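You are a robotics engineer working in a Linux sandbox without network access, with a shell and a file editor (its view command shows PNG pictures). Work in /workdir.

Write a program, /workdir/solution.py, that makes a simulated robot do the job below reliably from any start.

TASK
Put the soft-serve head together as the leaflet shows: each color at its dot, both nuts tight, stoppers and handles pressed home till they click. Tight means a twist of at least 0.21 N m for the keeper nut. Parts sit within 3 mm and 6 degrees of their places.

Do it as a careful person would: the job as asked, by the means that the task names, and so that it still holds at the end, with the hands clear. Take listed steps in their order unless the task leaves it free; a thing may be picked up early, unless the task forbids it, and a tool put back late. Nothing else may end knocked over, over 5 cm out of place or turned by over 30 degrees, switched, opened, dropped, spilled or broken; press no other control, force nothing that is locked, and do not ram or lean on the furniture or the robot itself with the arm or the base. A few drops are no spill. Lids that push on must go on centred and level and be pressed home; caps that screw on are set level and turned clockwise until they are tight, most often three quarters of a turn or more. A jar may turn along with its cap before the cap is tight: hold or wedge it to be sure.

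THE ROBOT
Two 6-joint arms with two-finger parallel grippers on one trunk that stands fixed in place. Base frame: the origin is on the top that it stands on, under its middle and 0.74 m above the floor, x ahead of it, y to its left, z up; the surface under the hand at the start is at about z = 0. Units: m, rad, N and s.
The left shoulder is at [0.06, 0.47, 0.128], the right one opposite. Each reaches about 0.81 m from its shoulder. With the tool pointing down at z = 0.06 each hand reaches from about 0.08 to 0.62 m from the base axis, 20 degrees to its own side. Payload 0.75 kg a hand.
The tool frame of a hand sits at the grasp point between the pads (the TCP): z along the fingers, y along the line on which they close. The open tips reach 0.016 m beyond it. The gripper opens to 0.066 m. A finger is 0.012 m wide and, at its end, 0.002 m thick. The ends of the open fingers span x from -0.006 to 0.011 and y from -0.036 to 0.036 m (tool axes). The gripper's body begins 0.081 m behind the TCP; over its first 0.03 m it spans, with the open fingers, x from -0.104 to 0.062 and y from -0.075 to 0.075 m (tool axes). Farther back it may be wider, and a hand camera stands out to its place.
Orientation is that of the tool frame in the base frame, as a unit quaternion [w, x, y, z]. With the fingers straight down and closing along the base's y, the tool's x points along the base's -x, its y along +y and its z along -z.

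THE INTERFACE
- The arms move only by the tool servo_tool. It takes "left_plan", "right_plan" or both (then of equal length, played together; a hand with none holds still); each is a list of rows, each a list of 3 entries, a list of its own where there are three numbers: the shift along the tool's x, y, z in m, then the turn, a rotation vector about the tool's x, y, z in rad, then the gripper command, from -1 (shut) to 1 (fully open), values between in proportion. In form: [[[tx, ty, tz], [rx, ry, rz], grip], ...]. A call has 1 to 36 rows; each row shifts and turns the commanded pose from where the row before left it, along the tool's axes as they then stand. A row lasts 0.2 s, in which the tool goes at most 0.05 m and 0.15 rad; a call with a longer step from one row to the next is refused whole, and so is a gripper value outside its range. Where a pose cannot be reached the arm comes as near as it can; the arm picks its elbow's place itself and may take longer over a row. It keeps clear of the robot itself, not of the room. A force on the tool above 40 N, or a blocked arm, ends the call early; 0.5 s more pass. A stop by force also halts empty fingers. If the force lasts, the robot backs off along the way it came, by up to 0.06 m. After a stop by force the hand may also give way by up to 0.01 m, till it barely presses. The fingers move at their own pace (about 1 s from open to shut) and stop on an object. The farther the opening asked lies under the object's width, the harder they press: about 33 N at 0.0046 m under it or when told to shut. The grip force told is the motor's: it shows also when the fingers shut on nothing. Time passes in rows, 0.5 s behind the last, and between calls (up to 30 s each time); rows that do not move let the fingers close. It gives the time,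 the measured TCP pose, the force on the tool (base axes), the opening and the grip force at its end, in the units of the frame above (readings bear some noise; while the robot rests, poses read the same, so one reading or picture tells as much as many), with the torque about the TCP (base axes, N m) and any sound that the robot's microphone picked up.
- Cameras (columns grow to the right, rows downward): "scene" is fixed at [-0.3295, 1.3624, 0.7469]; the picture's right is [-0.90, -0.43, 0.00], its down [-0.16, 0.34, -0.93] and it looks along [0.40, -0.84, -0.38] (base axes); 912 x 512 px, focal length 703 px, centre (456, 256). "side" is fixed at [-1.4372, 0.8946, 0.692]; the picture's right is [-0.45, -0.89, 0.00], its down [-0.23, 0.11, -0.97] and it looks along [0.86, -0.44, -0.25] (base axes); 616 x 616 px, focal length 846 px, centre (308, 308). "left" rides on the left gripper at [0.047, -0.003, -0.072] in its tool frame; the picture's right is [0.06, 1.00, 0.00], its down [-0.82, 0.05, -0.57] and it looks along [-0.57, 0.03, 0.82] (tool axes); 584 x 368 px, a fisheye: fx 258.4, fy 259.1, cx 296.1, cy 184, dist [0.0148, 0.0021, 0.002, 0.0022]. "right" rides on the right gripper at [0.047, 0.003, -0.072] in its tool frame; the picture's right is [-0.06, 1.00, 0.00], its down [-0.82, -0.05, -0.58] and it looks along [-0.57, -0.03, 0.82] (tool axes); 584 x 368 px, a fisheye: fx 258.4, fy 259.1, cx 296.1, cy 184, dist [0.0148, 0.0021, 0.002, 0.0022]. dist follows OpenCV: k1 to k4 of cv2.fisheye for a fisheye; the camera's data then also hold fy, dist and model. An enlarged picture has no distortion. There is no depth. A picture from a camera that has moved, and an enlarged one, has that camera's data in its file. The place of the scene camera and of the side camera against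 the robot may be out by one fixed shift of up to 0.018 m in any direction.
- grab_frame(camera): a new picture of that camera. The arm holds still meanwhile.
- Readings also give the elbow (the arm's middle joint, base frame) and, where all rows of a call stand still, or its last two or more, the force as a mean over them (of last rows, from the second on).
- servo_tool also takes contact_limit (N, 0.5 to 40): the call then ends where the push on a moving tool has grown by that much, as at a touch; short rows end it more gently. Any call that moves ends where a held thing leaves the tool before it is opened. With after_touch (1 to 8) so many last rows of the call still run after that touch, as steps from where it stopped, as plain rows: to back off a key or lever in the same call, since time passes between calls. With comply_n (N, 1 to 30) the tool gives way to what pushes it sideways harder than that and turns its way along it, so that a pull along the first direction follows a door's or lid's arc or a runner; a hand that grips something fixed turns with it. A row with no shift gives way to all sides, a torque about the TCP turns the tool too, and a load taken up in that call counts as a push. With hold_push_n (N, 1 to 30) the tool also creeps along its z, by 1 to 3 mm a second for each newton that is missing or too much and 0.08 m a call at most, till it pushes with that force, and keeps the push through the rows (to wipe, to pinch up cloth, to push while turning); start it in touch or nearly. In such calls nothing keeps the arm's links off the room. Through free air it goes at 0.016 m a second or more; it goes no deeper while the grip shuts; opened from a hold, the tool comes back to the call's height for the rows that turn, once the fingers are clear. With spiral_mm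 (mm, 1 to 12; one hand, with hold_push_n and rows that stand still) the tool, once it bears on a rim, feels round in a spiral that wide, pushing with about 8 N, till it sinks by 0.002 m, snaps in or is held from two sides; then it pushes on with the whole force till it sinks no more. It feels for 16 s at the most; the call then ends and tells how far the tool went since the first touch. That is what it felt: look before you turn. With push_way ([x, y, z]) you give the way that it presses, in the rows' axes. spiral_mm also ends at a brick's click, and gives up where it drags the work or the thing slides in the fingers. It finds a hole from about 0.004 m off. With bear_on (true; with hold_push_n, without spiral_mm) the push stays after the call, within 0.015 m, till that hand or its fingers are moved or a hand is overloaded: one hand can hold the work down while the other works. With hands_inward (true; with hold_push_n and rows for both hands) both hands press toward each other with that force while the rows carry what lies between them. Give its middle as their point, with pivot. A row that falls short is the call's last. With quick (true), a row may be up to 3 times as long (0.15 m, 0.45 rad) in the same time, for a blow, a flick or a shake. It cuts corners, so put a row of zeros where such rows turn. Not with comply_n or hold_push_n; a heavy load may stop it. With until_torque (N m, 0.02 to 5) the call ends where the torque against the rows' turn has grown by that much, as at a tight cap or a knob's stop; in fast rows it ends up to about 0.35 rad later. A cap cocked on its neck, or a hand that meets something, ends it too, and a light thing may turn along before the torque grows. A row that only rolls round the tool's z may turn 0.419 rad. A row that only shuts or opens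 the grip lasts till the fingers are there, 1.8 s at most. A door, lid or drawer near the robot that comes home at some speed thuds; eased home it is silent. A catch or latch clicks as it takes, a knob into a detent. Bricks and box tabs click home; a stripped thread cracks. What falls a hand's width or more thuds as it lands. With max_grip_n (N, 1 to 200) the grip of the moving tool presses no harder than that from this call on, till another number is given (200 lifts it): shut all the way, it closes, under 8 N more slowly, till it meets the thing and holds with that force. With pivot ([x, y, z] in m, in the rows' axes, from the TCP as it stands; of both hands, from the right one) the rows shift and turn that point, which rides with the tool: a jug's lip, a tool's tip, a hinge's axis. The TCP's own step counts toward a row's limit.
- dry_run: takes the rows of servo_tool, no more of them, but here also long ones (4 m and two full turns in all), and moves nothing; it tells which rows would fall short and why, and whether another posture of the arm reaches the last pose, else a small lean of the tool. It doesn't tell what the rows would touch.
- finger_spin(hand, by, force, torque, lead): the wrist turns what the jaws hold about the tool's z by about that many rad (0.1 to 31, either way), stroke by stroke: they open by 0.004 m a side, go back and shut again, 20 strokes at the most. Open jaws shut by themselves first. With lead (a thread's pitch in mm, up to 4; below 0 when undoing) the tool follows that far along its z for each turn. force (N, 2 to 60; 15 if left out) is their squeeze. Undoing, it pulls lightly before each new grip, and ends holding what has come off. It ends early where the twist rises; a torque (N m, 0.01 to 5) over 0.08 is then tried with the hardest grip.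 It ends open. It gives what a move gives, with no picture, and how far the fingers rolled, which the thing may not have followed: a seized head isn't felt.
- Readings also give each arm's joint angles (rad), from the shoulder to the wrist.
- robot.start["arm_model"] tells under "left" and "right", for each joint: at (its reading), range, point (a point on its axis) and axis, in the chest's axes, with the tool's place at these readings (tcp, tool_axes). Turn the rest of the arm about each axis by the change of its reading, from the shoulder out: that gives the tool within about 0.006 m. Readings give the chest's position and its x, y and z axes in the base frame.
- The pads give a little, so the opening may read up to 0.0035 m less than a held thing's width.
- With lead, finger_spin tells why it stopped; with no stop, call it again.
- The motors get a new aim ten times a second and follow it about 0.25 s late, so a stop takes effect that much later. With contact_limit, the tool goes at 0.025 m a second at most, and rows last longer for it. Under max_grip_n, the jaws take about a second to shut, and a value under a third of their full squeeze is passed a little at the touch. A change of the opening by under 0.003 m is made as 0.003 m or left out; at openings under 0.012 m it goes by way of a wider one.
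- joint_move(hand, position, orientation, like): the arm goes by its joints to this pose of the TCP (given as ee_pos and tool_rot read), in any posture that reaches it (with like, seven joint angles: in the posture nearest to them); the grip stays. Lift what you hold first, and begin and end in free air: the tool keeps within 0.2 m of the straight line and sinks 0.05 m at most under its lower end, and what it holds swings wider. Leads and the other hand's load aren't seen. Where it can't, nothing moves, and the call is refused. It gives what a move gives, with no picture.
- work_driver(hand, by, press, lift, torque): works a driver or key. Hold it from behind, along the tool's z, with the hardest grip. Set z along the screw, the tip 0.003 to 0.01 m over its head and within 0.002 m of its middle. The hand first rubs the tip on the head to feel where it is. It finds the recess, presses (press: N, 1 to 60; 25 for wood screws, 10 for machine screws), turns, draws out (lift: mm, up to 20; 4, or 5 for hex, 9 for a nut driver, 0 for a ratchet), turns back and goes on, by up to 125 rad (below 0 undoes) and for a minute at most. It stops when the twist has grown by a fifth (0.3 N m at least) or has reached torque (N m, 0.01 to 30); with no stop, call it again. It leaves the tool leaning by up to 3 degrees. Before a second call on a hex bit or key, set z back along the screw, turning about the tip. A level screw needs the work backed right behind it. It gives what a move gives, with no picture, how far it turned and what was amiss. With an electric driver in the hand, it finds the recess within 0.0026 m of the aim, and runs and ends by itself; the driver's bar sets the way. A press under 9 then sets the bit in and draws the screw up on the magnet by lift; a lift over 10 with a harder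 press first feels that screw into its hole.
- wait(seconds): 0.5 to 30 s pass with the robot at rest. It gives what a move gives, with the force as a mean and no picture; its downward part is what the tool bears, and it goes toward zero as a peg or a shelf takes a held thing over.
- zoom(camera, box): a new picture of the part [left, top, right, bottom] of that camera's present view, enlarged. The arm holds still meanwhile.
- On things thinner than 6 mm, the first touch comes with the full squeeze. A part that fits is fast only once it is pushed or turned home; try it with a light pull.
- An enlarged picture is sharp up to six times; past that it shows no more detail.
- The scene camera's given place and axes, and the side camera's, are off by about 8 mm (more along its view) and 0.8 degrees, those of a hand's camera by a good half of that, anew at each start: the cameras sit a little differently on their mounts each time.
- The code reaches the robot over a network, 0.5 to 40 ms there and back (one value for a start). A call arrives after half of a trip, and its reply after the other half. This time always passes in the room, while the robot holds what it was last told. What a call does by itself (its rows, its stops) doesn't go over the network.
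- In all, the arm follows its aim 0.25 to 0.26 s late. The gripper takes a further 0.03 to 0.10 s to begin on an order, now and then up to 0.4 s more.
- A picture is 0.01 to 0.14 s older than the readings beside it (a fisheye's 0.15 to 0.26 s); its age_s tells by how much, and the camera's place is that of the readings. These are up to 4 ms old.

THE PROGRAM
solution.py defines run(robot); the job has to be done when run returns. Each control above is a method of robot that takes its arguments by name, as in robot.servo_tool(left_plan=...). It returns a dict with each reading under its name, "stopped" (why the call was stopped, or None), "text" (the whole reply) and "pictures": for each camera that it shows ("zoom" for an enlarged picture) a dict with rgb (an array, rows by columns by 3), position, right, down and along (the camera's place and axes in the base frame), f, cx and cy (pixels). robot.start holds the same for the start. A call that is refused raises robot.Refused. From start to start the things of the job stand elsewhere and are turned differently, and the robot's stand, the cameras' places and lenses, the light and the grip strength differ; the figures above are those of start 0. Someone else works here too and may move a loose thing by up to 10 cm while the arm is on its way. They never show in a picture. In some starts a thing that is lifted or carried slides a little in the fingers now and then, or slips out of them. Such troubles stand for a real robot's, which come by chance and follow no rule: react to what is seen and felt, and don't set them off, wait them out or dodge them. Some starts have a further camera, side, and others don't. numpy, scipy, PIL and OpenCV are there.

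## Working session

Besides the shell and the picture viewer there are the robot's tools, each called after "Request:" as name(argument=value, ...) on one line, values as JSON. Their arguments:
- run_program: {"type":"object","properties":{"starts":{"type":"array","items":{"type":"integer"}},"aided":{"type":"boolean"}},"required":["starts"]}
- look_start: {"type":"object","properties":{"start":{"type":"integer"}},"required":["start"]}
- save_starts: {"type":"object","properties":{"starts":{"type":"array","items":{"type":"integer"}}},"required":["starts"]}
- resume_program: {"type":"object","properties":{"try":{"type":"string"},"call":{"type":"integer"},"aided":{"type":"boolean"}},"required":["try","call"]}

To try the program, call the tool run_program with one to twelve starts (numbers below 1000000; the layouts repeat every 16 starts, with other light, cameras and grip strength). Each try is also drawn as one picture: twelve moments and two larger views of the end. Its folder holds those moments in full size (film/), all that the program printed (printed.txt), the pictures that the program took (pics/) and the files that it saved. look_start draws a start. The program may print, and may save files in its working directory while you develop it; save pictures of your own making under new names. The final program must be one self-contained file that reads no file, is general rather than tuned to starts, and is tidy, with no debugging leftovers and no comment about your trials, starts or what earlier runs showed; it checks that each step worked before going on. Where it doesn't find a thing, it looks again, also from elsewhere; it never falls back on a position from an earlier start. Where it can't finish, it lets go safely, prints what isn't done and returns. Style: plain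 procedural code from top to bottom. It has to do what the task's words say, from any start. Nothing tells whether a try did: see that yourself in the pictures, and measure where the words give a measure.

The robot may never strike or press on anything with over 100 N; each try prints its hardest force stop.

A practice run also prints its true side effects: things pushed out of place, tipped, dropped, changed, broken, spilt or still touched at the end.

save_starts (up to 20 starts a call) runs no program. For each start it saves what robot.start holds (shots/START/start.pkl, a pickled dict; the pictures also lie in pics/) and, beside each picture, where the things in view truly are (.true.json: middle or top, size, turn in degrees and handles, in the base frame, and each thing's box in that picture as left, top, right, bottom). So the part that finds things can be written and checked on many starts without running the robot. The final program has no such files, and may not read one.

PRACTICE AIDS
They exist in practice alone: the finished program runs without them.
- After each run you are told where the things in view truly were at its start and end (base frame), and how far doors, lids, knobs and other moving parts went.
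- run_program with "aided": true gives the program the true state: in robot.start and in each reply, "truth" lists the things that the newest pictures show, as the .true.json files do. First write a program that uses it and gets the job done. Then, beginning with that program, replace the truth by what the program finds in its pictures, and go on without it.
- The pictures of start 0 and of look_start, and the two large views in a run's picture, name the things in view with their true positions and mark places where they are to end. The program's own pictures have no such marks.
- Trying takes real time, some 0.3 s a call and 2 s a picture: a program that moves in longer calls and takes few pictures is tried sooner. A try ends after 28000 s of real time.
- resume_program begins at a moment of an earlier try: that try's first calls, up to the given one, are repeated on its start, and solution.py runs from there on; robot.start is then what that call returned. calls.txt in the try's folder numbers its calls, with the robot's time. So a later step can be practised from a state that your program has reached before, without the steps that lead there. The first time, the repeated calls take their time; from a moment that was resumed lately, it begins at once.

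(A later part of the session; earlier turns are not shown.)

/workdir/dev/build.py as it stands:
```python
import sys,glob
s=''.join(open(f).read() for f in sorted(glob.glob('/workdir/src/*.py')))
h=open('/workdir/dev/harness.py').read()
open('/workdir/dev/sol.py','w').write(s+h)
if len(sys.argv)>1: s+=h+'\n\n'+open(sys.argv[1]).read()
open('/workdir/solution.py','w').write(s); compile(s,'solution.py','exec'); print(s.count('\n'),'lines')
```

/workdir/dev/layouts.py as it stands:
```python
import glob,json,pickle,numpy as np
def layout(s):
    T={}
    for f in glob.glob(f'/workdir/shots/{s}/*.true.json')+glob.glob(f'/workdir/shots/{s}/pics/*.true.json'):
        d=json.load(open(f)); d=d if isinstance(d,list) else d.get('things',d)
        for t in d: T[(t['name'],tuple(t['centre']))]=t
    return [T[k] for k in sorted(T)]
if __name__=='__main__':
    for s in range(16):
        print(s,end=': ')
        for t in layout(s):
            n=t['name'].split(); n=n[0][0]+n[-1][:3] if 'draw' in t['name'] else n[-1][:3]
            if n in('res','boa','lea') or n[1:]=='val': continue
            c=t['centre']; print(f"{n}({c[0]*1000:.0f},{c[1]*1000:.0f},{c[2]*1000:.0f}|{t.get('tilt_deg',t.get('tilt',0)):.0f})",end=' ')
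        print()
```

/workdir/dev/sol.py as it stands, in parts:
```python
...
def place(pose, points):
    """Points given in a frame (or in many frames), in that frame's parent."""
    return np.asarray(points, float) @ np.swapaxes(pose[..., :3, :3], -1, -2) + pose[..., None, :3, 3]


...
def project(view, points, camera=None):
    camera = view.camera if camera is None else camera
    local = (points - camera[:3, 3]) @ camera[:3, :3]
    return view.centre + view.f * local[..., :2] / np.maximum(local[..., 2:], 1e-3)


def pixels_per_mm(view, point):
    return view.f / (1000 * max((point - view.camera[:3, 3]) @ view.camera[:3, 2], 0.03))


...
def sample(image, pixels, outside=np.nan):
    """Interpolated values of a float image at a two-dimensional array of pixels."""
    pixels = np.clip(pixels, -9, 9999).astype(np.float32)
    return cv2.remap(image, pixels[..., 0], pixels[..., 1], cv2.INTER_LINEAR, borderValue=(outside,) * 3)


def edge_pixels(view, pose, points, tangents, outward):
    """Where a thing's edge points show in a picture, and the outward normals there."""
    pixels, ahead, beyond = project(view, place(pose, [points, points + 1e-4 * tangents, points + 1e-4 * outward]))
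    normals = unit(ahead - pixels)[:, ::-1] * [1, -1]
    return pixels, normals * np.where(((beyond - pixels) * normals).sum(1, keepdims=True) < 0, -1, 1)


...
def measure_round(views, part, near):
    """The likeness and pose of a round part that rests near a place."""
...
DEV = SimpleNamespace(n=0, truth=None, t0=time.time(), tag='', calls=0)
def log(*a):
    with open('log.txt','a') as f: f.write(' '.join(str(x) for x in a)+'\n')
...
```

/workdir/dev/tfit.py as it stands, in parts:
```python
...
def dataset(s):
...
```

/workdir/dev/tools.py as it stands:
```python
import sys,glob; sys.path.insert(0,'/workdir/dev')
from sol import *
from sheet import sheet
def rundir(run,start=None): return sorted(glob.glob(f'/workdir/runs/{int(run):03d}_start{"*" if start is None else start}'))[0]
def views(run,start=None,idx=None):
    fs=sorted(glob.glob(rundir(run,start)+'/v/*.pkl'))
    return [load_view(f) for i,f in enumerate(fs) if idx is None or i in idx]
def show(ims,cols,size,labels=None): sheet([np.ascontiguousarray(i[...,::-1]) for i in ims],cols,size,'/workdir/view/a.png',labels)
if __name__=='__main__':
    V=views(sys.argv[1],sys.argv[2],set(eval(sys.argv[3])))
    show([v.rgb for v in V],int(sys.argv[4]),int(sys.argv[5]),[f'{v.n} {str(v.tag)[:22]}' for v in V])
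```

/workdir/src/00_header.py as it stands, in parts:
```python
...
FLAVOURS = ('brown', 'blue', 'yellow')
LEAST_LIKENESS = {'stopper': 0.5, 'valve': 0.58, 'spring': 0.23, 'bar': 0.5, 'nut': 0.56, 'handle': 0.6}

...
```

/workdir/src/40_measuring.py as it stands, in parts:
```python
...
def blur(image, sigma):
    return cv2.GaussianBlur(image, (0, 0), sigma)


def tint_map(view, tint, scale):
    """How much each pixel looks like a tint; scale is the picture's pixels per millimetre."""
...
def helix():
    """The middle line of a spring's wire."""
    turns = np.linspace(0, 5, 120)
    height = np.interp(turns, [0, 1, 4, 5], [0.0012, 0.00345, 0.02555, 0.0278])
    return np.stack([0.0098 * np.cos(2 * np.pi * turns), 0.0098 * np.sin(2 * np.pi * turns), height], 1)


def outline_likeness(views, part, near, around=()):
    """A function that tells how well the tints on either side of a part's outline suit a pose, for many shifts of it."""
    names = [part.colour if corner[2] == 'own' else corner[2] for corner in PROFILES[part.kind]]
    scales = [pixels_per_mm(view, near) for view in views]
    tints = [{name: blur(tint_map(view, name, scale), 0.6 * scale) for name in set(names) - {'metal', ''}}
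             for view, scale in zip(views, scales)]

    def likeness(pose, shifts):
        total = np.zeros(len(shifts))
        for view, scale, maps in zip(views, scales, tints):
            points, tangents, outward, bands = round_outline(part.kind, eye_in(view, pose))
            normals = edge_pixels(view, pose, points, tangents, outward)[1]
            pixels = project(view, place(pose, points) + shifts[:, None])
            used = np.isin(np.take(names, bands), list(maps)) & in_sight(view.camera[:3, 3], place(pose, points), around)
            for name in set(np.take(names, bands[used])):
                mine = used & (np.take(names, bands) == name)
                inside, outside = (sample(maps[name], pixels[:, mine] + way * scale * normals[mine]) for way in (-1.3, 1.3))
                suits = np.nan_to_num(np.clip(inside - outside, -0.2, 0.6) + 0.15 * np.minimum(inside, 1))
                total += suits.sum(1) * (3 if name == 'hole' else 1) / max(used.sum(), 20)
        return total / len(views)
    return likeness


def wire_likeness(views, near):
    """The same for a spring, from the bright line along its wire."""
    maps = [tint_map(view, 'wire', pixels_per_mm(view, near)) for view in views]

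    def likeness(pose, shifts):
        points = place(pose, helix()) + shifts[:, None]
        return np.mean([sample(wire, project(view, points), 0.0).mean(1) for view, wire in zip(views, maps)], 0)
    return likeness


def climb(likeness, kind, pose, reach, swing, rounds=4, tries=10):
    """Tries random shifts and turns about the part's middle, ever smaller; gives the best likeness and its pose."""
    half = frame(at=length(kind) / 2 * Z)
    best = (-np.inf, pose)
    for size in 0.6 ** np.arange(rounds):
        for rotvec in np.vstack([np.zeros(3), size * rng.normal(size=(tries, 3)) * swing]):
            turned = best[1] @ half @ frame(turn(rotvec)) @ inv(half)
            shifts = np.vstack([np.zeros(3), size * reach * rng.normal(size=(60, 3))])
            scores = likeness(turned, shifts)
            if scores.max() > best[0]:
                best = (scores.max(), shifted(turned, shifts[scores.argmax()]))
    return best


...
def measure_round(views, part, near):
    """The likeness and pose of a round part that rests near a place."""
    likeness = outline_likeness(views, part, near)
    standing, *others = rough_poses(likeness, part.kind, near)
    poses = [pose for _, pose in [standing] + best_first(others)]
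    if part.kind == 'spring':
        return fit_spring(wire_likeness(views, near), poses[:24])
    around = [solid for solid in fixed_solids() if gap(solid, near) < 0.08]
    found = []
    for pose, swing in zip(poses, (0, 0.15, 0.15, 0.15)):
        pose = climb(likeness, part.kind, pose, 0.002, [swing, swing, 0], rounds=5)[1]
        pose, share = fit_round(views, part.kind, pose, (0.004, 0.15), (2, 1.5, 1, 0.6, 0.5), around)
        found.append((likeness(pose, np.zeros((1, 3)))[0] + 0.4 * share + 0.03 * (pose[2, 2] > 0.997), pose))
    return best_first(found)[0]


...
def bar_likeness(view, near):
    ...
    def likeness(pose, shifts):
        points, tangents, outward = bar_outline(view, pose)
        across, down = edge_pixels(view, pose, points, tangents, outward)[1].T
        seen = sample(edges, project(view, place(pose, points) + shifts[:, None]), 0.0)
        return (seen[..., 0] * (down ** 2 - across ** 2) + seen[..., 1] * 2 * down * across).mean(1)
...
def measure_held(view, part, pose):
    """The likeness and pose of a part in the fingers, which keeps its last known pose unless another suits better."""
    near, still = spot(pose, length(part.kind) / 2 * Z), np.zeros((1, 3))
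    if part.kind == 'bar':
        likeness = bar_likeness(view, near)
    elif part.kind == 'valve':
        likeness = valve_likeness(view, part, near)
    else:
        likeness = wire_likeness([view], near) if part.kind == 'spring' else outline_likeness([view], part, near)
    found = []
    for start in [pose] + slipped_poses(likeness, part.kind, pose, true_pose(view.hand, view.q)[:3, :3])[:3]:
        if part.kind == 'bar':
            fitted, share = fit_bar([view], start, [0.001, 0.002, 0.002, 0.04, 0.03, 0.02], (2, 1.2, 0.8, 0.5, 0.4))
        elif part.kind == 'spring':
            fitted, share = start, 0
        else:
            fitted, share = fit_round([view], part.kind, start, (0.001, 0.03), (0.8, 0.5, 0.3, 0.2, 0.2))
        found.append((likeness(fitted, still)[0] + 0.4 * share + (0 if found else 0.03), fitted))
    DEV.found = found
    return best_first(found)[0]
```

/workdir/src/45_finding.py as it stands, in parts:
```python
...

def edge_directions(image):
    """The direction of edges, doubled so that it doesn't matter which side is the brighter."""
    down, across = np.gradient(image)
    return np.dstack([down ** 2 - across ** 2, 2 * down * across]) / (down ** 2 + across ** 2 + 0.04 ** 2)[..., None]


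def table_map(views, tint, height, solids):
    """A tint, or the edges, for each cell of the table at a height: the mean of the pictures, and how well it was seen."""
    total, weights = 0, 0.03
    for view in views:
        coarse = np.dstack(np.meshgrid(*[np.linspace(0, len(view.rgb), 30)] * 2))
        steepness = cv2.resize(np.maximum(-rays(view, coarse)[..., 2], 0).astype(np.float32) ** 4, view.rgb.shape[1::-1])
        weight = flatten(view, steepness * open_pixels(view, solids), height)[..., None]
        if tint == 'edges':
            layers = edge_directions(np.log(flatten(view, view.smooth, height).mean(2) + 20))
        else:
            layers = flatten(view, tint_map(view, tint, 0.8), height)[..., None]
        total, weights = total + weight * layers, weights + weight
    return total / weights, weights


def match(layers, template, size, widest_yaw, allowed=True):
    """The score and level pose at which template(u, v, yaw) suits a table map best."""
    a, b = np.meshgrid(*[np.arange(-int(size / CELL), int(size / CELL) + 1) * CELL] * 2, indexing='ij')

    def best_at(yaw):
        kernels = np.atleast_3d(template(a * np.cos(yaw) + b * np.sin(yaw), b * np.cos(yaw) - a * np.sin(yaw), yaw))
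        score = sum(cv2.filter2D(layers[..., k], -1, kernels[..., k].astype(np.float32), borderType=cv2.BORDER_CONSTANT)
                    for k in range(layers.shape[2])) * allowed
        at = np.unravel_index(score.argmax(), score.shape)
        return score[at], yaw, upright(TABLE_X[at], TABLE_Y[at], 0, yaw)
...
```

```bash
cd /workdir && python3 - <<'E'
p='src/40_measuring.py'; s=open(p).read()
a=s.index('def wire_likeness'); b=s.index('def climb')
s=s[:a]+'''def edge_directions(image):
    """The direction of edges, doubled so that it doesn't matter which side is the brighter."""
    down, across = np.gradient(image)
    return np.dstack([down ** 2 - across ** 2, 2 * down * across]) / (down ** 2 + across ** 2 + 0.04 ** 2)[..., None]


def running_along(edges, pixels, normals):
    """How well the edges at rows of pixels run across these normals."""
    seen, (across, down) = sample(edges, pixels, 0.0), normals.T
    return (seen[..., 0] * (down ** 2 - across ** 2) + seen[..., 1] * 2 * down * across).mean(1)


def wire_likeness(views, near):
    """The same for a spring, from the bright line and the edges along its wire."""
    scales, line = [pixels_per_mm(view, near) for view in views], helix()
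    wires = [tint_map(view, 'wire', scale) for view, scale in zip(views, scales)]
    edges = [blur(edge_directions(0.25 * scale * blur(np.log(view.smooth.mean(2) + 20), 0.2 * scale)).astype(np.float32), 0.35 * scale)
             for view, scale in zip(views, scales)]

    def likeness(pose, shifts):
        total = 0
        for view, wire, edge in zip(views, wires, edges):
            normals = edge_pixels(view, pose, line, np.gradient(line, axis=0), line)[1]
            pixels = project(view, place(pose, line) + shifts[:, None])
            total += sample(wire, pixels, 0.0).mean(1) + running_along(edge, pixels, normals)
        return total / len(views)
    return likeness


'''+s[b:]
a=s.index("        across, down = edge_pixels(view, pose, points, tangents, outward)[1].T"); b=s.index("    return likeness",a)
s=s[:a]+'''        return running_along(edges, project(view, place(pose, points) + shifts[:, None]), edge_pixels(view, pose, points, tangents, outward)[1])
'''+s[b:]
s=s.replace('''            fitted, share = start, 0
''','''            fitted, share = climb(likeness, 'spring', start, 0.0005, [0.02, 0.02, 0.15], rounds=3)[1], 0
''')
s=s.replace('''    DEV.found = found
''','''    if part.kind == 'spring':
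        found[0] = (found[0][0] + 0.08, pose)
    DEV.found = found
''')
open(p,'w').write(s)
p='src/45_finding.py'; s=open(p).read()
a=s.index('def edge_directions'); b=s.index('def table_map'); s=s[:a]+s[b:]
open(p,'w').write(s)
E
python3 dev/build.py >/dev/null; cd dev; python3 thold.py 21 "[4,5,7,10,3]" spring | cut -c1-130; sed -n 30,60p tfit.py
```

```text
4 89 spring 25 [1.12, 1.01, 1.02, 1.01] d [-0.  0. -0.] 0.0 T [ 0.1 -0.5  0.2] | 1.02 [-0.5  0.5 -0.1] 0.2s
4 90 spring 25 [0.85, 0.75, 0.75, 0.67] d [-0. -0.  0.] 0.0 T [ 1.4 -0.2  0.4] | 0.74 [ 0.8  1.6 -1. ] 0.2s
4 93 spring 15 [1.01, 0.9, 0.9, 0.88] d [-0.  0.  0.] 0.0 T [ 0.  -0.3 -0.2] | 0.97 [ 8.9 -0.7  7.8] 0.2s
4 94 spring 15 [0.88, 0.77, 0.77, 0.77] d [-0. -0. -0.] 0.0 T [ 1.8 -1.3 -1. ] | 0.78 [ 1.  -0.2  0.1] 0.2s
4 97 spring 0 [0.86, 0.76, 0.76, 0.73] d [-0. -0.  0.] 0.0 T [2.4 0.2 0.2] | 0.83 [ 5.7 -0.6 -8. ] 0.2s
4 98 spring 0 [0.86, 0.79, 0.78, 0.77] d [-0. -0. -0.] 0.0 T [ 0.5 -0.4 -1.2] | 0.83 [-3.9  5.7  8.1] 0.2s
5 82 spring 35 [0.98, 0.86, 0.84, 0.87] d [-0.  0. -0.] 0.0 T [1.2 0.6 0.9] | 0.86 [ 2.6  1.2 -0.6] 0.2s
5 83 spring 35 [0.92, 0.81, 0.81, 0.81] d [0. 0. 0.] 0.0 T [2.3 0.1 0.6] | 0.82 [-0.   2.3 -0.8] 0.2s
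5 86 spring 15 [0.78, 0.66, 0.67, 0.66] d [0. 0. 0.] 0.0 T [ 1.6  0.6 -1.1] | 0.67 [-0.2  1.   0.5] 0.2s
5 87 spring 15 [0.81, 0.71, 0.7, 0.68] d [ 0. -0.  0.] 0.0 T [ 1.9  1.1 -0.7] | 0.82 [0.9 0.6 0.9] 0.2s
5 90 spring 0 [0.83, 0.72, 0.71, 0.72] d [-0. -0.  0.] 0.0 T [ 0.8  0.2 -0.9] | 0.72 [ 0.2  0.2 -0. ] 0.2s
5 91 spring 0 [0.93, 0.83, 0.77, 0.85] d [0. 0. 0.] -0.0 T [2.  1.3 0.1] | 0.89 [ 1.9  5.  -9.3] 0.2s
7 86 spring 15 [0.84, 0.73, 0.73, 0.73] d [-0.  0.  0.] 0.0 T [-6.7 -2.8  0.7] | 0.79 [-0.6 -2.6  4.1] 0.2s
7 87 spring 15 [0.87, 0.76, 0.76, 0.75] d [-0. -0.  0.] 0.0 T [-6.2 -2.8  0. ] | 0.77 [ 1.8  1.  -0.4] 0.2s
7 90 spring 15 [0.97, 0.86, 0.86, 0.86] d [-0.  0. -0.] -0.0 T [-2.7 -2.7  2.9] | 0.85 [-2.  -0.  -1.9] 0.2s
7 91 spring 15 [0.88, 0.77, 0.77, 0.76] d [0. 0. 0.] 0.0 T [-6.3 -1.7  1.4] | 0.81 [-0.1  2.6 -2.4] 0.2s
7 94 spring 0 [0.98, 0.87, 0.84, 0.87] d [-0. -0. -0.] -0.0 T [-4.9 -2.3 -1. ] | 0.87 [ 0.4 -0.2  0.5] 0.2s
7 95 spring 0 [0.87, 0.77, 0.77, 0.78] d [-0. -0. -0.] -0.0 T [-5.9 -2.5 -0.9] | 0.86 [-10.2  -8.5   8.9] 0.2s
10 100 spring -60 [0.93, 0.8, 0.81, 0.87] d [ 0.  0. -0.] 0.0 T [-5.7 -0.7  0.1] | 0.85 [  3.5  -2.  -16.6] 0.2s
10 101 spring -60 [1.09, 0.98, 0.98, 0.95] d [-0.  0. -0.] -0.0 T [-4.7 -0.7 -0.1] | 0.98 [-1.5  0.7  0.1] 0.2s
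10 104 spring 15 [1.01, 0.9, 0.9, 0.9] d [ 0. -0. -0.] 0.0 T [-6.5 -0.  -0.3] | 0.99 [ 9.  -1.9  4.3] 0.2s
10 105 spring 15 [0.83, 0.74, 0.76, 0.71] d [-0.  0. -0.] 0.0 T [-5.  -1.8  0.2] | 0.82 [0.2 3.9 5.8] 0.2s
10 108 spring 15 [1.0, 0.89, 0.88, 0.88] d [ 0. -0.  0.] -0.0 T [-6.7 -0.6 -0.8] | 0.89 [-0.2 -0.   0.5] 0.2s
10 109 spring 15 [0.85, 0.73, 0.74, 0.75] d [ 0. -0.  0.] 0.0 T [-5.2 -1.1 -0.9] | 0.78 [ 3.  -9.1 -6. ] 0.2s
3 97 spring 15 [0.87, 0.76, 0.77, 0.77] d [ 0.  0. -0.] 0.0 T [-6.6  1.5 -0.8] | 0.76 [-3.2  0.9  2.4] 0.2s
3 98 spring 15 [0.94, 0.83, 0.82, 0.83] d [ 0. -0.  0.] 0.0 T [-8.1  2.  -0.1] | 0.82 [0.2 1.1 0.3] 0.2s
3 101 spring 15 [0.87, 0.76, 0.75, 0.76] d [-0.  0.  0.] 0.0 T [-7.2  3.1 -0.5] | 0.76 [1.1 0.6 0.6] 0.2s
3 102 spring 15 [0.88, 0.77, 0.78, 0.78] d [-0.  0.  0.] 0.0 T [-8.5  2.2 -1.2] | 0.79 [0.7 0.8 2.2] 0.2s
3 105 spring 0 [0.85, 0.73, 0.73, 0.72] d [ 0.  0. -0.] 0.0 T [-7.5  2.8 -0.1] | 0.84 [11.4 -3.8  1.4] 0.2s
3 106 spring 0 [0.82, 0.77, 0.77, 0.79] d [ 0.  0. -0.] 0.0 T [-8.6  2.5 -1.4] | 0.79 [ 1.6 -4.  -0.1] 0.2s
        part=mkpart(name); c=np.array(c)
        if part.kind not in sys.argv[2]: continue
        t0=time.time(); l,part.pose=measure_round(vs,part,c); share=0
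        tilt=np.degrees(np.arccos(part.pose[2,2]))
        E.append((middle(part)-c)*1000)
        if sys.argv[3:] or abs(tilt-T.get((name,tuple(c)),{}).get('tilt',tilt))>2.5 and abs(180-tilt-T.get((name,tuple(c)),{}).get('tilt',tilt))>2.5 or abs(E[-1][2])>1.5: print(s,name[:8],part.kind,c,'err',((middle(part)-c)*1000).round(1),f"tilt {tilt:.1f}/{T.get((name,tuple(c)),{}).get('tilt')} like {l:.2f} share {share:.2f} t {time.time()-t0:.1f}")
        L.setdefault(part.kind+part.colour,[]).append(l)
        for v in vs: ims.append(draw(v,part.kind,part.pose)); lab.append(f'{s} {l:.2f} {share:.2f}')
    if E: print(s,'mean',np.mean(E,0).round(1),'std',np.std(E,0).round(1))
  for k in L: print(k,np.percentile(L[k],[0,50,100]))
  show(ims[:40],8,240,lab)
```

```bash
cd /workdir/dev; python3 tfit.py "[0,1,2,3,5,6,8,10,11,12,13,14,15]" spring v 2>&1 | cut -c1-140; cat tfind.py
```

```text
0 return s spring [0.074 0.112 0.015] err [ 2.  -0.8  0.7] tilt 1.0/0 like 0.85 share 0.00 t 1.2
0 return s spring [0.466 0.158 0.015] err [ 0.5 -1.2  7. ] tilt 2.1/0 like 0.90 share 0.00 t 0.6
0 return s spring [0.24  0.253 0.015] err [ 3.3 -0.3 -1. ] tilt 0.2/0 like 0.81 share 0.00 t 1.2
0 mean [ 1.9 -0.8  2.2] std [1.1 0.4 3.4]
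1 return s spring [0.179 0.292 0.015] err [ 3.8 -0.1 -0.3] tilt 0.6/0 like 0.77 share 0.00 t 1.1
1 return s spring [0.112 0.265 0.015] err [ 3.6 -0.1  1.7] tilt 1.0/0 like 0.81 share 0.00 t 1.1
1 return s spring [0.448 0.066 0.015] err [ 9.4 -1.1 -0.4] tilt 28.3/0 like 1.12 share 0.00 t 0.6
1 mean [ 5.6 -0.4  0.4] std [2.7 0.5 1. ]
2 return s spring [0.215 0.447 0.015] err [-3.6  0.4  0.4] tilt 1.0/0 like 0.79 share 0.00 t 1.1
2 return s spring [0.153 0.201 0.015] err [-5.6  0.6 -0.7] tilt 0.6/0 like 0.73 share 0.00 t 1.1
2 return s spring [0.165 0.247 0.015] err [-3.9  1.3  0.3] tilt 1.0/0 like 0.70 share 0.00 t 1.1
2 mean [-4.4  0.8  0. ] std [0.9 0.4 0.5]
3 return s spring [0.289 0.412 0.015] err [-7.3  2.2 -0.9] tilt 0.4/0 like 0.80 share 0.00 t 1.1
3 return s spring [0.249 0.07  0.015] err [-6.9  2.9 -0.7] tilt 1.1/0 like 0.80 share 0.00 t 1.1
3 return s spring [ 0.282 -0.072  0.017] err [-5.9  2.6  2.5] tilt 26.2/15 like 0.74 share 0.00 t 1.1
3 mean [-6.7  2.6  0.3] std [0.6 0.3 1.6]
5 return s spring [0.331 0.557 0.015] err [ 0.5  1.6 -2. ] tilt 0.8/0 like 0.76 share 0.00 t 1.1
5 return s spring [0.11  0.296 0.015] err [0.7 2.3 1.1] tilt 0.5/0 like 0.75 share 0.00 t 1.1
5 return s spring [0.272 0.138 0.015] err [1.5 1.3 0.4] tilt 0.5/0 like 0.84 share 0.00 t 1.1
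5 mean [ 0.9  1.7 -0.2] std [0.4 0.4 1.3]
6 return s spring [0.405 0.203 0.015] err [-1.3  1.9 -1.6] tilt 0.4/0 like 0.90 share 0.00 t 1.2
6 return s spring [0.247 0.244 0.011] err [-2.3  1.2 -0.7] tilt 90.9/90 like 0.72 share 0.00 t 1.1
6 mean [-1.8  1.6 -1.1] std [0.5 0.4 0.4]
8 return s spring [0.342 0.11  0.015] err [-1.4  2.9 -1.2] tilt 0.6/0 like 0.86 share 0.00 t 1.1
8 return s spring [0.214 0.031 0.011] err [-1.9  2.2  0.8] tilt 87.7/90 like 0.74 share 0.00 t 1.1
8 return s spring [ 0.067 -0.102  0.015] err [ 1.3  0.9 -1.1] tilt 0.8/0 like 0.85 share 0.00 t 1.2
8 mean [-0.6  2.  -0.5] std [1.4 0.8 0.9]
10 return s spring [0.233 0.22  0.023] err [-6.8  1.4 -1.9] tilt 0.7/0 like 0.96 share 0.00 t 1.1
10 return s spring [0.39  0.137 0.015] err [-7.1  1.5 -1.5] tilt 0.7/0 like 0.87 share 0.00 t 1.1
10 return s spring [ 0.211 -0.061  0.011] err [-5.1 -0.3  0.2] tilt 89.1/90 like 0.68 share 0.00 t 1.1
10 mean [-6.3  0.9 -1.1] std [0.9 0.8 0.9]
11 return s spring [0.267 0.163 0.011] err [-1.   4.3 -0.3] tilt 91.5/90 like 0.70 share 0.00 t 1.1
11 return s spring [0.421 0.047 0.015] err [-0.   5.8  0. ] tilt 0.5/0 like 0.98 share 0.00 t 1.1
11 return s spring [0.162 0.272 0.011] err [-3.1  4.7  1.1] tilt 90.1/90 like 0.69 share 0.00 t 1.1
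11 mean [-1.4  5.   0.3] std [1.3 0.7 0.6]
12 return s spring [0.362 0.278 0.011] err [-3.4  1.1  2.5] tilt 89.9/90 like 0.65 share 0.00 t 1.1
12 return s spring [0.155 0.039 0.015] err [-3.2 -0.4 -1.1] tilt 0.5/0 like 0.79 share 0.00 t 1.1
12 return s spring [0.241 0.113 0.015] err [-2.9 -0.7 -1.8] tilt 0.5/0 like 0.75 share 0.00 t 1.1
12 mean [-3.2 -0.  -0.1] std [0.2 0.8 1.9]
13 return s spring [0.328 0.454 0.011] err [-3.2  0.4 -0.7] tilt 90.8/90 like 0.71 share 0.00 t 1.1
13 return s spring [0.27  0.174 0.011] err [-1.7 -0.1 -1.4] tilt 91.1/90 like 0.71 share 0.00 t 1.1
13 return s spring [0.176 0.224 0.015] err [-2.3  0.2 -0.8] tilt 0.3/0 like 0.81 share 0.00 t 1.1
13 mean [-2.4  0.2 -1. ] std [0.6 0.2 0.3]
14 return s spring [0.19  0.31  0.015] err [ 0.9  1.8 -0. ] tilt 1.0/0 like 0.67 share 0.00 t 1.1
14 return s spring [0.096 0.109 0.015] err [3.1 0.3 1.1] tilt 1.0/0 like 0.72 share 0.00 t 1.1
14 return s spring [0.458 0.192 0.015] err [ 1.9  1.8 -1. ] tilt 0.9/0 like 0.87 share 0.00 t 0.6
14 mean [ 2.   1.3 -0. ] std [0.9 0.7 0.9]
15 return s spring [0.175 0.112 0.015] err [ 2.3  2.1 -1.4] tilt 1.0/0 like 0.78 share 0.00 t 1.1
15 return s spring [0.182 0.28  0.011] err [ 2.5  1.  -0.1] tilt 90.0/90 like 0.64 share 0.00 t 1.1
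15 return s spring [0.19  0.406 0.015] err [ 3.2  0.9 -0.7] tilt 0.1/0 like 0.82 share 0.00 t 1.1
15 mean [ 2.7  1.3 -0.7] std [0.4 0.5 0.5]
springcoil [0.6421 0.7819 1.1188]
from tfit import *
def allparts():
    return [SimpleNamespace(kind=k,colour=c,pose=None) for k,cs in (('bar',['metal']),('valve',['brown','blue','yellow']),('handle',['brown','blue','yellow']),('stopper',['red']*2),('nut',['black']*2),('spring',['coil']*3)) for c in cs]
if __name__=='__main__':
  L={}
  for s in eval(sys.argv[1]):
    V,G=dataset(s); S=[v for v in V if v.tag=='survey']; T={(t['name'],tuple(t['centre'])):t for v in V for t in v.truth}
    world.fixtures={}; world.parts=allparts(); t0=time.time()
    find_fixtures(S)
    if sys.argv[2:]: print(s,'fix',[(round(float(sc),2),(p[:2,3]*1000).round().tolist(),round(np.degrees(to_vector(p)[5]))) for sc,p in world.dbg],[(t['centre'][:2],t['yaw']+90) for t in {t['name']:t for t in T.values()}.values() if 'board' in t['name'] or 'leaf' in t['name']])
    for part in world.parts:
        world.dbg=[]
        c=[t for t in T.values() if t['name'].endswith(part.kind) and not t.get('used') and (part.kind=='bar' or COL[t['name'].split()[0]]==part.colour)]
        if part.kind=='bar':
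            part.pose=bar_candidates(S)[0]; vs=[vs for k,vs in G.items() if 'bar' in k[0]]
            if vs:
                p,share=fit_bar(vs[0],part.pose,[.005]*3+[.05]*3,(3,2,1.2,.8,.8)); sys.argv[2:] and print('   bar',np.round(world.dbg,2),(middle(part)-c[0]['centre']).round(4),to_vector(inv(part.pose)@p),round(share,2)); part.pose=p
            continue
        C=candidates(S,part,4)
        hit=[(i,t) for i,n in enumerate(C) for t in c if norm(n[:2]-t['centre'][:2])<.022]
        if not hit: print('   ',part.kind,part.colour,'NONE',world.dbg,C,[t['centre'] for t in c]); continue
        i,t=hit[0]; t['used']=1; vs=G.get((t['name'],tuple(t['centre'])))
        if i: print('   ',part.kind,part.colour,'rank',i,world.dbg,C[0])
        if not vs: continue
        sc,part.pose=measure_round(vs,part,C[i]); e=(middle(part)-t['centre'])*1000; tilt=np.degrees(np.arccos(part.pose[2,2])); L.setdefault(part.kind,[]).append(sc)
        if norm(e[:2])>10 or abs(e[2])>2 or abs(tilt-t['tilt'])>4 and not(part.kind=='spring' and abs(180-tilt-t['tilt'])<4) or sys.argv[2:]: print('   ',part.kind,part.colour,len(vs),f'{sc:.2f}',t['centre'],e.round(),f"{tilt:.0f}/{t['tilt']}",(C[i]-t['centre']).round(3))
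    print('  done',s,round(time.time()-t0))
  for k in L: print(k,np.percentile(L[k],[0,10,50,100]))
```

```bash
cd /workdir/dev; cat > t4.py <<'E'
from tfit import *
kind,col=sys.argv[2].split(','); part=SimpleNamespace(kind=kind,colour=col,pose=None); R={}
for s in eval(sys.argv[1]):
    V,G=dataset(s)
    for (name,c),vs in G.items():
        if len(vs)<2 or kind in name: continue
        c=np.array(c); c[2]=.016
        R.setdefault(name.split()[-1],[]).append(round(float(measure_round(vs,part,c)[0]),2))
for k in R: print(k,sorted(R[k]))
E
python3 t4.py "[0,3,8,10]" spring,coil; python3 t4.py "[0,3,8,10]" nut,black
```

```text
valve [0.16, 0.17, 0.17, 0.19, 0.19, 0.2, 0.2, 0.2, 0.22, 0.23, 0.28, 0.29]
bar [0.18, 0.19, 0.2, 0.2]
handle [0.12, 0.14, 0.14, 0.15, 0.19, 0.21, 0.21, 0.21, 0.22, 0.23, 0.26, 0.27]
stopper [0.14, 0.15, 0.15, 0.16, 0.17, 0.17, 0.2, 0.21]
nut [0.2, 0.2, 0.21, 0.21, 0.21, 0.21, 0.22, 0.22]Traceback (most recent call last):
  File "/workdir/dev/t4.py", line 8, in <module>
    R.setdefault(name.split()[-1],[]).append(round(float(measure_round(vs,part,c)[0]),2))
                                                         ~~~~~~~~~~~~~^^^^^^^^^^^
  File "/workdir/dev/sol.py", line 978, in measure_round
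    around = [solid for solid in fixed_solids() if gap(solid, near) < 0.08]
                                 ~~~~~~~~~~~~^^
  File "/workdir/dev/sol.py", line 309, in fixed_solids
    return head_solids() + robot_solids() + [solid for solids in world.fixtures.values() for solid in solids]
                                                                 ^^^^^^^^^^^^^^
AttributeError: 'types.SimpleNamespace' object has no attribute 'fixtures'
```

```bash
cd /workdir; sed -n 150,232p runs/021_start3/log.txt | cut -c1-200 | grep -v "candidates"
```

```text
   grip 0.0204 0.022
   hold 105 0.22 foot [ 0.  0. -0.] axis [-0. -0.  0.] 0.0204 T[-7.5  2.8 -0.1] tilt 3/3
   carry 0.0 [-1.02  0.53  1.11  0.    1.47  0.16]
   hold 106 0.24 foot [ 0.  0. -0.] axis [-0.  0.  0.] 0.0204 T[-8.6  2.5 -1.4] tilt 1/2
   lower 9 [ 0.3 -0.7  1.9] [-4.  2. -6.] [-3.2  5.7 -3.3] -0.8
   sink 69.9/-2.5 69.0/3.4 62.6/7.9 58.0/2.3 50.3/2.0 45.3/2.5 39.7/2.6 35.2/2.3 29.6/2.1 25.0/1.8 20.5/3.2 16.5/2.3 14.5/2.4 9.7/1.9 5.1/1.6 2.4/1.9 -0.5/2.2 [ 0.3  1.3 -0.5]
   check 107 0.28 [-0.7  2.3  4.9] [-0.  -0.1] T[-7.9  2.2 -0.5] tilt 0/0
-- checkpoint 8 after robot call 516
===== bar metal right ang 10 lean 10 cost 0.2 pick 0.1 end 0.0 at [176.  43.  18.] rest None call 408 t=690 cpu=51 real=769
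   last look 108 0.91 [ 0.2 -1.6 -0.7 -2.  19.8  1.3] T[-7.3  1.6 -0.7] tilt 1/0
   lower 4 [-0.6  0.5 -2.1] [ 1. -1. -1.] [0.2 0.6 0.9] 1.6
   grip 0.0293 0.03
   hold 109 0.63 foot [ 0.3 -0.1  0.2] axis [ 0.6 -0.9 -0.1] 0.0293 T[-7.4  0.7 -1.4] tilt 1/1
   carry 0.05 [ 1.05  0.58  0.99  0.02  1.41 -0.55]
   hold 110 0.66 foot [-0.5  0.1  0.7] axis [ 0.2 -0.4 -0. ] 0.0293 T[-7.9  3.5 -0.5] tilt 2/3
   lower 9 [ 0.4 -0.9 -1.7] [-12.   6.  -4.] [-2.6 -6.9 -3.3] -3.0
   sink 36.3/-0.3 36.5/2.2 27.4/2.5 21.2/2.6 17.0/2.7 12.6/2.9 8.3/3.4 3.3/3.2 -0.6/3.9 [ 0.6  0.6 -0.6]
   check 111 0.51 [ 0.8  0.  -0.9] [-0.4 -0.6] T[-7.8  2.2  0. ] tilt 0/0
-- checkpoint 9 after robot call 551
===== nut black right ang 0 lean 1 cost 0.8 pick 0.2 end inf at [ 123. -212.   10.] rest [ 0.16 -0.02  0.  ] call 439 t=732 cpu=55 real=831
   last look 112 0.87 [  0.5  -0.3  -1.5   0.1 -14.  788.1] T[-5.  -0.2 -1.3] tilt 0/0
   lower 3 [-0.3 -0.5 -0.3] [-2. -3.  2.] [0.  0.1 1.8] 0.7
   grip 0.0268 0.028
   hold 113 0.86 foot [-1.2 -0.2  1.6] axis [-0.4  0.3  0. ] 0.0268 T[-7.3  0.5 -2.5] tilt 2/1
   carry 0.01 [ 1.35  0.5   1.55 -0.03  1.07 -1.21]
   hold 114 0.83 foot [-0.1 -0.1  0.1] axis [ 0.1  0.1 -0. ] 0.0268 T[-8.6  1.8 -2.6] tilt 1/1
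   lower 2 [-1.2  1.8  8.2] [ 8. -1.  1.] [-0.2  0.3  9.8] 0.2
   sink 14.2/9.6 [-1.2  1.8 14.2]
examine nut black 0.25 [ 0.1351 -0.0194  0.022  -0.1967  0.7393 -0.059 ] False
examine nut black 0.43 [ 0.1097 -0.0238 -0.0011 -0.0275 -0.0302  0.0448] False
examine nut black 0.14 [ 0.4492 -0.0976  0.0063  0.      0.      0.    ] False
examine nut black 0.13 [ 0.4555 -0.0937  0.0096  0.      0.      0.    ] False
examine nut black 0.27 [ 0.045  -0.0264  0.0142  0.4865  0.6366 -1.4994] False
examine nut black 0.03 [ 0.3161 -0.4808  0.003   0.      0.      0.    ] False
examine nut black 0.21 [ 0.4387 -0.1227  0.0196  0.9937 -0.344  -2.1884] False
examine nut black 0.45 [ 0.3955  0.3434  0.0192  0.4136  0.4751 -1.2287] False
examine nut black 0.42 [ 0.3977  0.2251  0.0106  0.4934 -0.1158 -2.7486] False
examine nut black 0.43 [ 0.3914  0.2953  0.0078  0.4621  0.4387 -0.9477] False
examine nut black 0.28 [ 0.1291 -0.5475  0.0115 -0.5164  0.2647  2.0408] False
examine nut black 0.39 [ 0.3458 -0.2666  0.0116 -0.2476  0.4081  2.2044] False
!! nut black the part cannot be found call 495
examine nut black 0.53 [ 0.1181 -0.0171  0.0091  1.6024  0.5105 -2.0209] False
examine nut black 0.25 [ 0.0512 -0.0398  0.0088 -0.0152 -0.0252  0.203 ] False
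examine nut black 0.38 [ 0.4054 -0.4253  0.0069 -0.2304  0.9346  1.5773] False
examine nut black 0.43 [ 0.3453 -0.2667  0.0115 -0.1374  0.4403  2.0928] False
examine nut black 0.49 [ 0.3969  0.3366  0.0116 -0.1405  0.1353  1.8818] False
examine nut black 0.38 [ 0.1346 -0.5571  0.0153 -1.132   0.2999  1.8927] False
examine nut black 0.56 [ 0.3831  0.2322  0.0055  0.2262  0.38   -0.1769] False
examine nut black 0.53 [ 0.3891  0.2809  0.0099 -0.086   0.3187 -0.0412] False
!! nut black the part cannot be found call 535
examine nut black 0.70 [ 0.1071 -0.0157  0.0076  0.7339  1.1317 -1.0952] False
===== nut black right ang 52 lean 21 cost 2.0 pick 0.5 end inf at [110. -25.  11.] rest [ 0.16 -0.02  0.  ] call 543 t=1042 cpu=98 real=1194
   last look 194 0.40 [-2.1  2.1  0.4 28.6 64.2 71.4] T[-8.3  3.4 -3.7] tilt 77/90
!! nut black the part is no longer where it was call 544
examine nut black 0.55 [ 0.3823  0.2311  0.006   0.1963  0.3947 -0.0854] False
examine nut black 0.58 [ 0.1127 -0.0227 -0.002   0.1208 -0.2023  0.0528] False
===== nut black left ang 0 lean 13 cost 1.1 pick 1.1 end 0.0 at [111. -24.   8.] rest None call 555 t=1085 cpu=103 real=1239
   last look 202 0.42 [ -0.3   3.7   0.4   6.  -62.1  13.6] T[-7.2  5.6 -6. ] tilt 17/90
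!! nut black the part is no longer where it was call 557
examine nut black 0.54 [ 0.3869  0.2331  0.0059  0.241   0.2502 -0.4321] False
examine nut black 0.57 [ 0.1187 -0.0174  0.0087  1.5943  0.3561 -1.8506] False
===== nut black right ang -90 lean 13 cost 9.6 pick 0.3 end inf at [111. -23.  11.] rest [ 0.09 -0.2   0.01] call 569 t=1134 cpu=109 real=1290
   last look 210 0.59 [   0.9   -2.4    0.3  -71.9 -363.6  364.2] T[-5.   0.2 -2.9] tilt 77/90
   lower 5 [ 0.4  0.3 -0.5] [ 5. -1. -1.] [0.8 0.9 1.3] -0.4
   grip 0.0195 0.028
!! nut black the part was not gripped call 577
examine nut black 0.59 [ 0.1161 -0.0148  0.0033  0.0879  0.5661  0.2568] False
===== nut black left ang 0 lean 33 cost 0.5 pick 0.5 end 0.0 at [122. -15.  14.] rest None call 584 t=1164 cpu=113 real=1322
   last look 216 0.58 [  2.4   4.   -0.2  62.8   2.9 259.3] T[-6.   5.3 -0.7] tilt 33/90
   lower 6 [-0.3  0.3 -3.2] [-2. -1. -3.] [-0.9  3.2  0.5] 1.1
   grip 0.0281 0.028
   hold 217 0.52 foot [-0.1 -0.1 -0.1] axis [ 0.2 -0.1  0. ] 0.0281 T[-7.1  3.9  0.1] tilt 34/88
   carry 0.11 [-0.96  0.35  1.29  0.    1.49  0.51]
   hold 218 0.49 foot [0.2 0.2 0. ] axis [-0.6 -1.5  0. ] 0.0281 T[-9.2  3.1  0.9] tilt 2/110
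   lower 2 [ 0.3 -1.4  3.9] [-7. -2.  2.] [ 2.8 -3.4  6.2] -1.9
```

```bash
cd /workdir; sed -i "s/'spring': 0.23, 'bar': 0.5/'spring': 0.45, 'bar': 0.5/" src/00_header.py; sed -n 178,197p runs/021_start8/log.txt | cut -c1-200; grep -n "nut" runs/021_start8/log.txt | head -8| cut -c1-200; sed -n 225,262p runs/021_start5/log.txt | cut -c1-200 | grep -v candidates; ls runs/021_start8/d | tail -4
```

```text
   hold 120 0.67 foot [ 0.   0.  -0.3] axis [0.9 0.4 0. ] 0.0276 T[-1.4  2.8  0.1] tilt 0/1
   lower 2 [ 0.4  0.2 -2.1] [2. 2. 6.] [3.1 5.2 0.5] -3.3
   sink 35.9/3.8 33.1/3.3 28.9/3.8 25.4/2.8 22.9/3.1 19.5/3.0 15.4/3.0 12.7/3.2 8.5/3.2 5.8/3.2 3.1/2.9 0.7/4.6 0.2/8.5 [ 0.3 -1.2  0.2]
   check 121 0.53 [ 0.3 -1.1 -0.7] [-0.8  0.7] T[-0.6  4.1  0. ] tilt 0/0
-- checkpoint 9 after robot call 579
===== nut black right ang 60 lean 32 cost 2.4 pick 0.6 end inf at [ 132. -276.   14.] rest [ 0.14 -0.04  0.  ] call 457 t=810 cpu=58 real=927
   last look 122 0.84 [   1.1    0.1   -0.2 -400.3 -538.6  425.6] T[ 3.4  0.8 -0.8] tilt 90/90
   lower 5 [-0.  -0.3 -0.8] [-1. -3. -0.] [-0.5 -0.3  1.2] 2.1
   grip 0.0267 0.028
   hold 123 0.83 foot [-0.1 -0.1 -0.1] axis [-0.1 -0.1  0.2] 0.0267 T[ 2.8  0.6 -1.3] tilt 90/90
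   carry 1.44 [ 1.03  0.39  2.28  1.83  0.86 -2.65]
   hold 124 0.78 foot [-0.1 -0.1  0.3] axis [-0.1  0.4  0.2] 0.0267 T[-0.1  1.2 -0.6] tilt 1/0
   [call 594 t=839.6] right hand out of reach, approached as far as the arm can: row 5 (row 5: joint 6 at its end (1 is at the shoulder); short by 0.003 m and 0.052 rad)
   [call 599 t=847.3] right hand out of reach, approached as far as the arm can: row 3 (row 3: joint 6 at its end (1 is at the shoulder); short by 0.003 m and 0.035 rad)
   [call 602 t=853.5] right hand out of reach, approached as far as the arm can: row 4 (row 4: joint 6 at its end (1 is at the shoulder); short by 0.003 m and 0.035 rad)
   lower 9 [ 39.  -77.3  20.2] [-142.  -73.   28.] [ 1.6  2.3 -2.1] -1.6
   [call 611 t=869.3] right hand out of reach, approached as far as the arm can: row 1 (row 1: joint 6 at its end (1 is at the shoulder); short by 0.004 m and 0.017 rad)
   sink 26.2/-0.5 25.3/0.1 25.0/0.2 25.4/1.6 25.0/0.6 24.8/1.2 24.2/0.1 24.1/0.9 24.1/2.0 23.8/2.4 23.5/2.3 23.0/3.1 [ 32.9 -81.   23. ]
!! nut black no place to look from call 492
!! nut black no place to look from call 494
20:candidates nut [0.56, 0.28, 0.28, 0.27, 0.25, 0.21]
21:examine nut black 0.63 [ 0.1423 -0.2761  0.013   2.0211 -0.3394 -2.0226] False
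22:candidates nut [0.28, 0.28, 0.27, 0.25, 0.21, 0.21]
23:examine nut black 0.36 [ 0.2815 -0.284   0.01   -0.4243  0.2385  2.4207] False
24:examine nut black 0.88 [ 0.0335 -0.2569 -0.001  -0.058   0.0115  2.8411] False
183:===== nut black right ang 60 lean 32 cost 2.4 pick 0.6 end inf at [ 132. -276.   14.] rest [ 0.14 -0.04  0.  ] call 457 t=810 cpu=58 real=927
196:!! nut black no place to look from call 492
197:!! nut black no place to look from call 494
   hold 133 0.94 foot [-0.7 -0.1  0.7] axis [ 0.7 -0.  -0. ] 0.0262 T[ 2.7 -0.2 -2.1] tilt 2/2
   lower 3 [ 0.2 -0.1  0.9] [-3.  1.  4.] [-0.6  0.2  1.3] 1.4
   sink 6.9/-0.1 5.7/0.2 4.3/-0.1 2.7/-0.4 1.0/-0.4 0.6/9.2 [0.8 0.3 0.6]
examine nut black 1.11 [ 0.1205 -0.1978 -0.0002  0.0076 -0.0026  1.578 ] False
===== nut black right ang 0 lean 0 cost 9.4 pick 0.1 end inf at [ 120. -198.   10.] rest [ 0.12 -0.2   0.  ] call 632 t=1131 cpu=87 real=1376
   last look 136 1.11 [ -0.2  -0.1  -0.6  -5.3   4.  786.4] T[ 2.3  2.1 -0.5] tilt 0/0
   lower 4 [-1.   0.  -0.6] [2. 0. 5.] [0.8 0.  1.7] 1.1
   grip 0.0267 0.028
   hold 137 0.91 foot [ 0.2 -0.1 -0.1] axis [-0.3  0.5  0. ] 0.0267 T[ 1.7  2.2 -0.6] tilt 1/1
   carry 0.1 [ 1.35 -0.01  2.35  0.01  0.81 -2.54]
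   [call 779 t=1152.7] stopped in row 31 (right hand): the held thing left the tool; the commanded pose is now the measured one
!! nut black stopped in row 31 (right hand): the held thing left the tool; the commanded pose is now the measured one call 641
examine nut black 0.96 [ 0.1378 -0.2061  0.0133  0.2554  1.5469 -0.0149] False
===== nut black right ang 90 lean 0 cost 9.4 pick 0.1 end inf at [ 148. -208.   14.] rest [ 0.11 -0.2   0.01] call 650 t=1167 cpu=91 real=1417
   last look 143 0.00 [-3. -3.  0.  0.  0.  0.] T[38.6 49.2 -0.5] tilt 90/90
!! nut black the part is no longer where it was call 651
examine nut black 0.73 [ 0.0989 -0.2571  0.0139  0.1526  1.5636  0.0034] False
===== nut black right ang 90 lean 0 cost 9.4 pick 0.1 end inf at [ 109. -258.   14.] rest [ 0.11 -0.2   0.01] call 658 t=1189 cpu=96 real=1443
   last look 149 0.73 [ -0.2   0.2  -0.4 -53.6  44.3 -58.5] T[ 2.6  2.1 -1.3] tilt 92/90
   lower 3 [-0.2 -0.2 -0. ] [-4.  6.  0.] [-0.4 -0.3  1.6] 1.5
   grip 0.0259 0.028
   hold 150 0.75 foot [-1.1  0.2  0.6] axis [ 0.  -0.3  0. ] 0.0259 T[ 2.9  1.9 -1.7] tilt 92/90
   carry 0.01 [ 1.36 -0.02  2.35 -0.03  0.8   1.43]
   hold 151 0.76 foot [-0.1  0.   0.1] axis [0.  0.1 0.2] 0.0259 T[ 3.7  2.2 -1.5] tilt 90/88
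   lower 3 [-0.5 -1.   0.7] [-7.  2.  3.] [-0.2 -0.7  1.4] 0.6
   sink 6.7/0.8 5.6/0.6 4.4/0.3 3.3/0.8 1.6/7.0 [0.9 0.6 1.6]
examine nut black 0.76 [ 0.1101 -0.2028  0.0144  0.1825  1.571   0.1988] False
===== nut black right ang 90 lean 0 cost 9.4 pick 0.1 end inf at [ 120. -203.   14.] rest [ 0.11 -0.2   0.01] call 678 t=1221 cpu=100 real=1482
   last look 154 0.72 [ 1.4  0.5 -1.4 38.5 31.9 10.5] T[ 3.5  2.7 -2.2] tilt 92/90
   lower 4 [ 0.8  0.4 -0. ] [ 1.  2. -3.] [0.6 0.5 1.3] 1.8
   grip 0.0259 0.028
   hold 155 0.76 foot [ 0.1 -0.3 -0.4] axis [-0.   0.3 -0.1] 0.0259 T[ 3.8  2.  -1.6] tilt 93/90
   carry 0.0 [ 1.36 -0.01  2.35 -0.03  0.8   1.43]
   hold 156 0.77 foot [-0.  0.  0.] axis [0.  0.1 0. ] 0.0259 T[ 3.   2.1 -2.2] tilt 90/88
   lower 3 [-0.4 -0.2  0.3] [ 0.  0. -2.] [ 0.  -0.2  1.1] 1.2
   sink 6.3/-0.1 5.8/2.0 3.8/0.6 2.3/0.1 1.8/8.8 [-0.6 -0.3  1.8]
0121_bar.jpg
0122_nut.jpg
0123_nut.jpg
0124_nut.jpg
```

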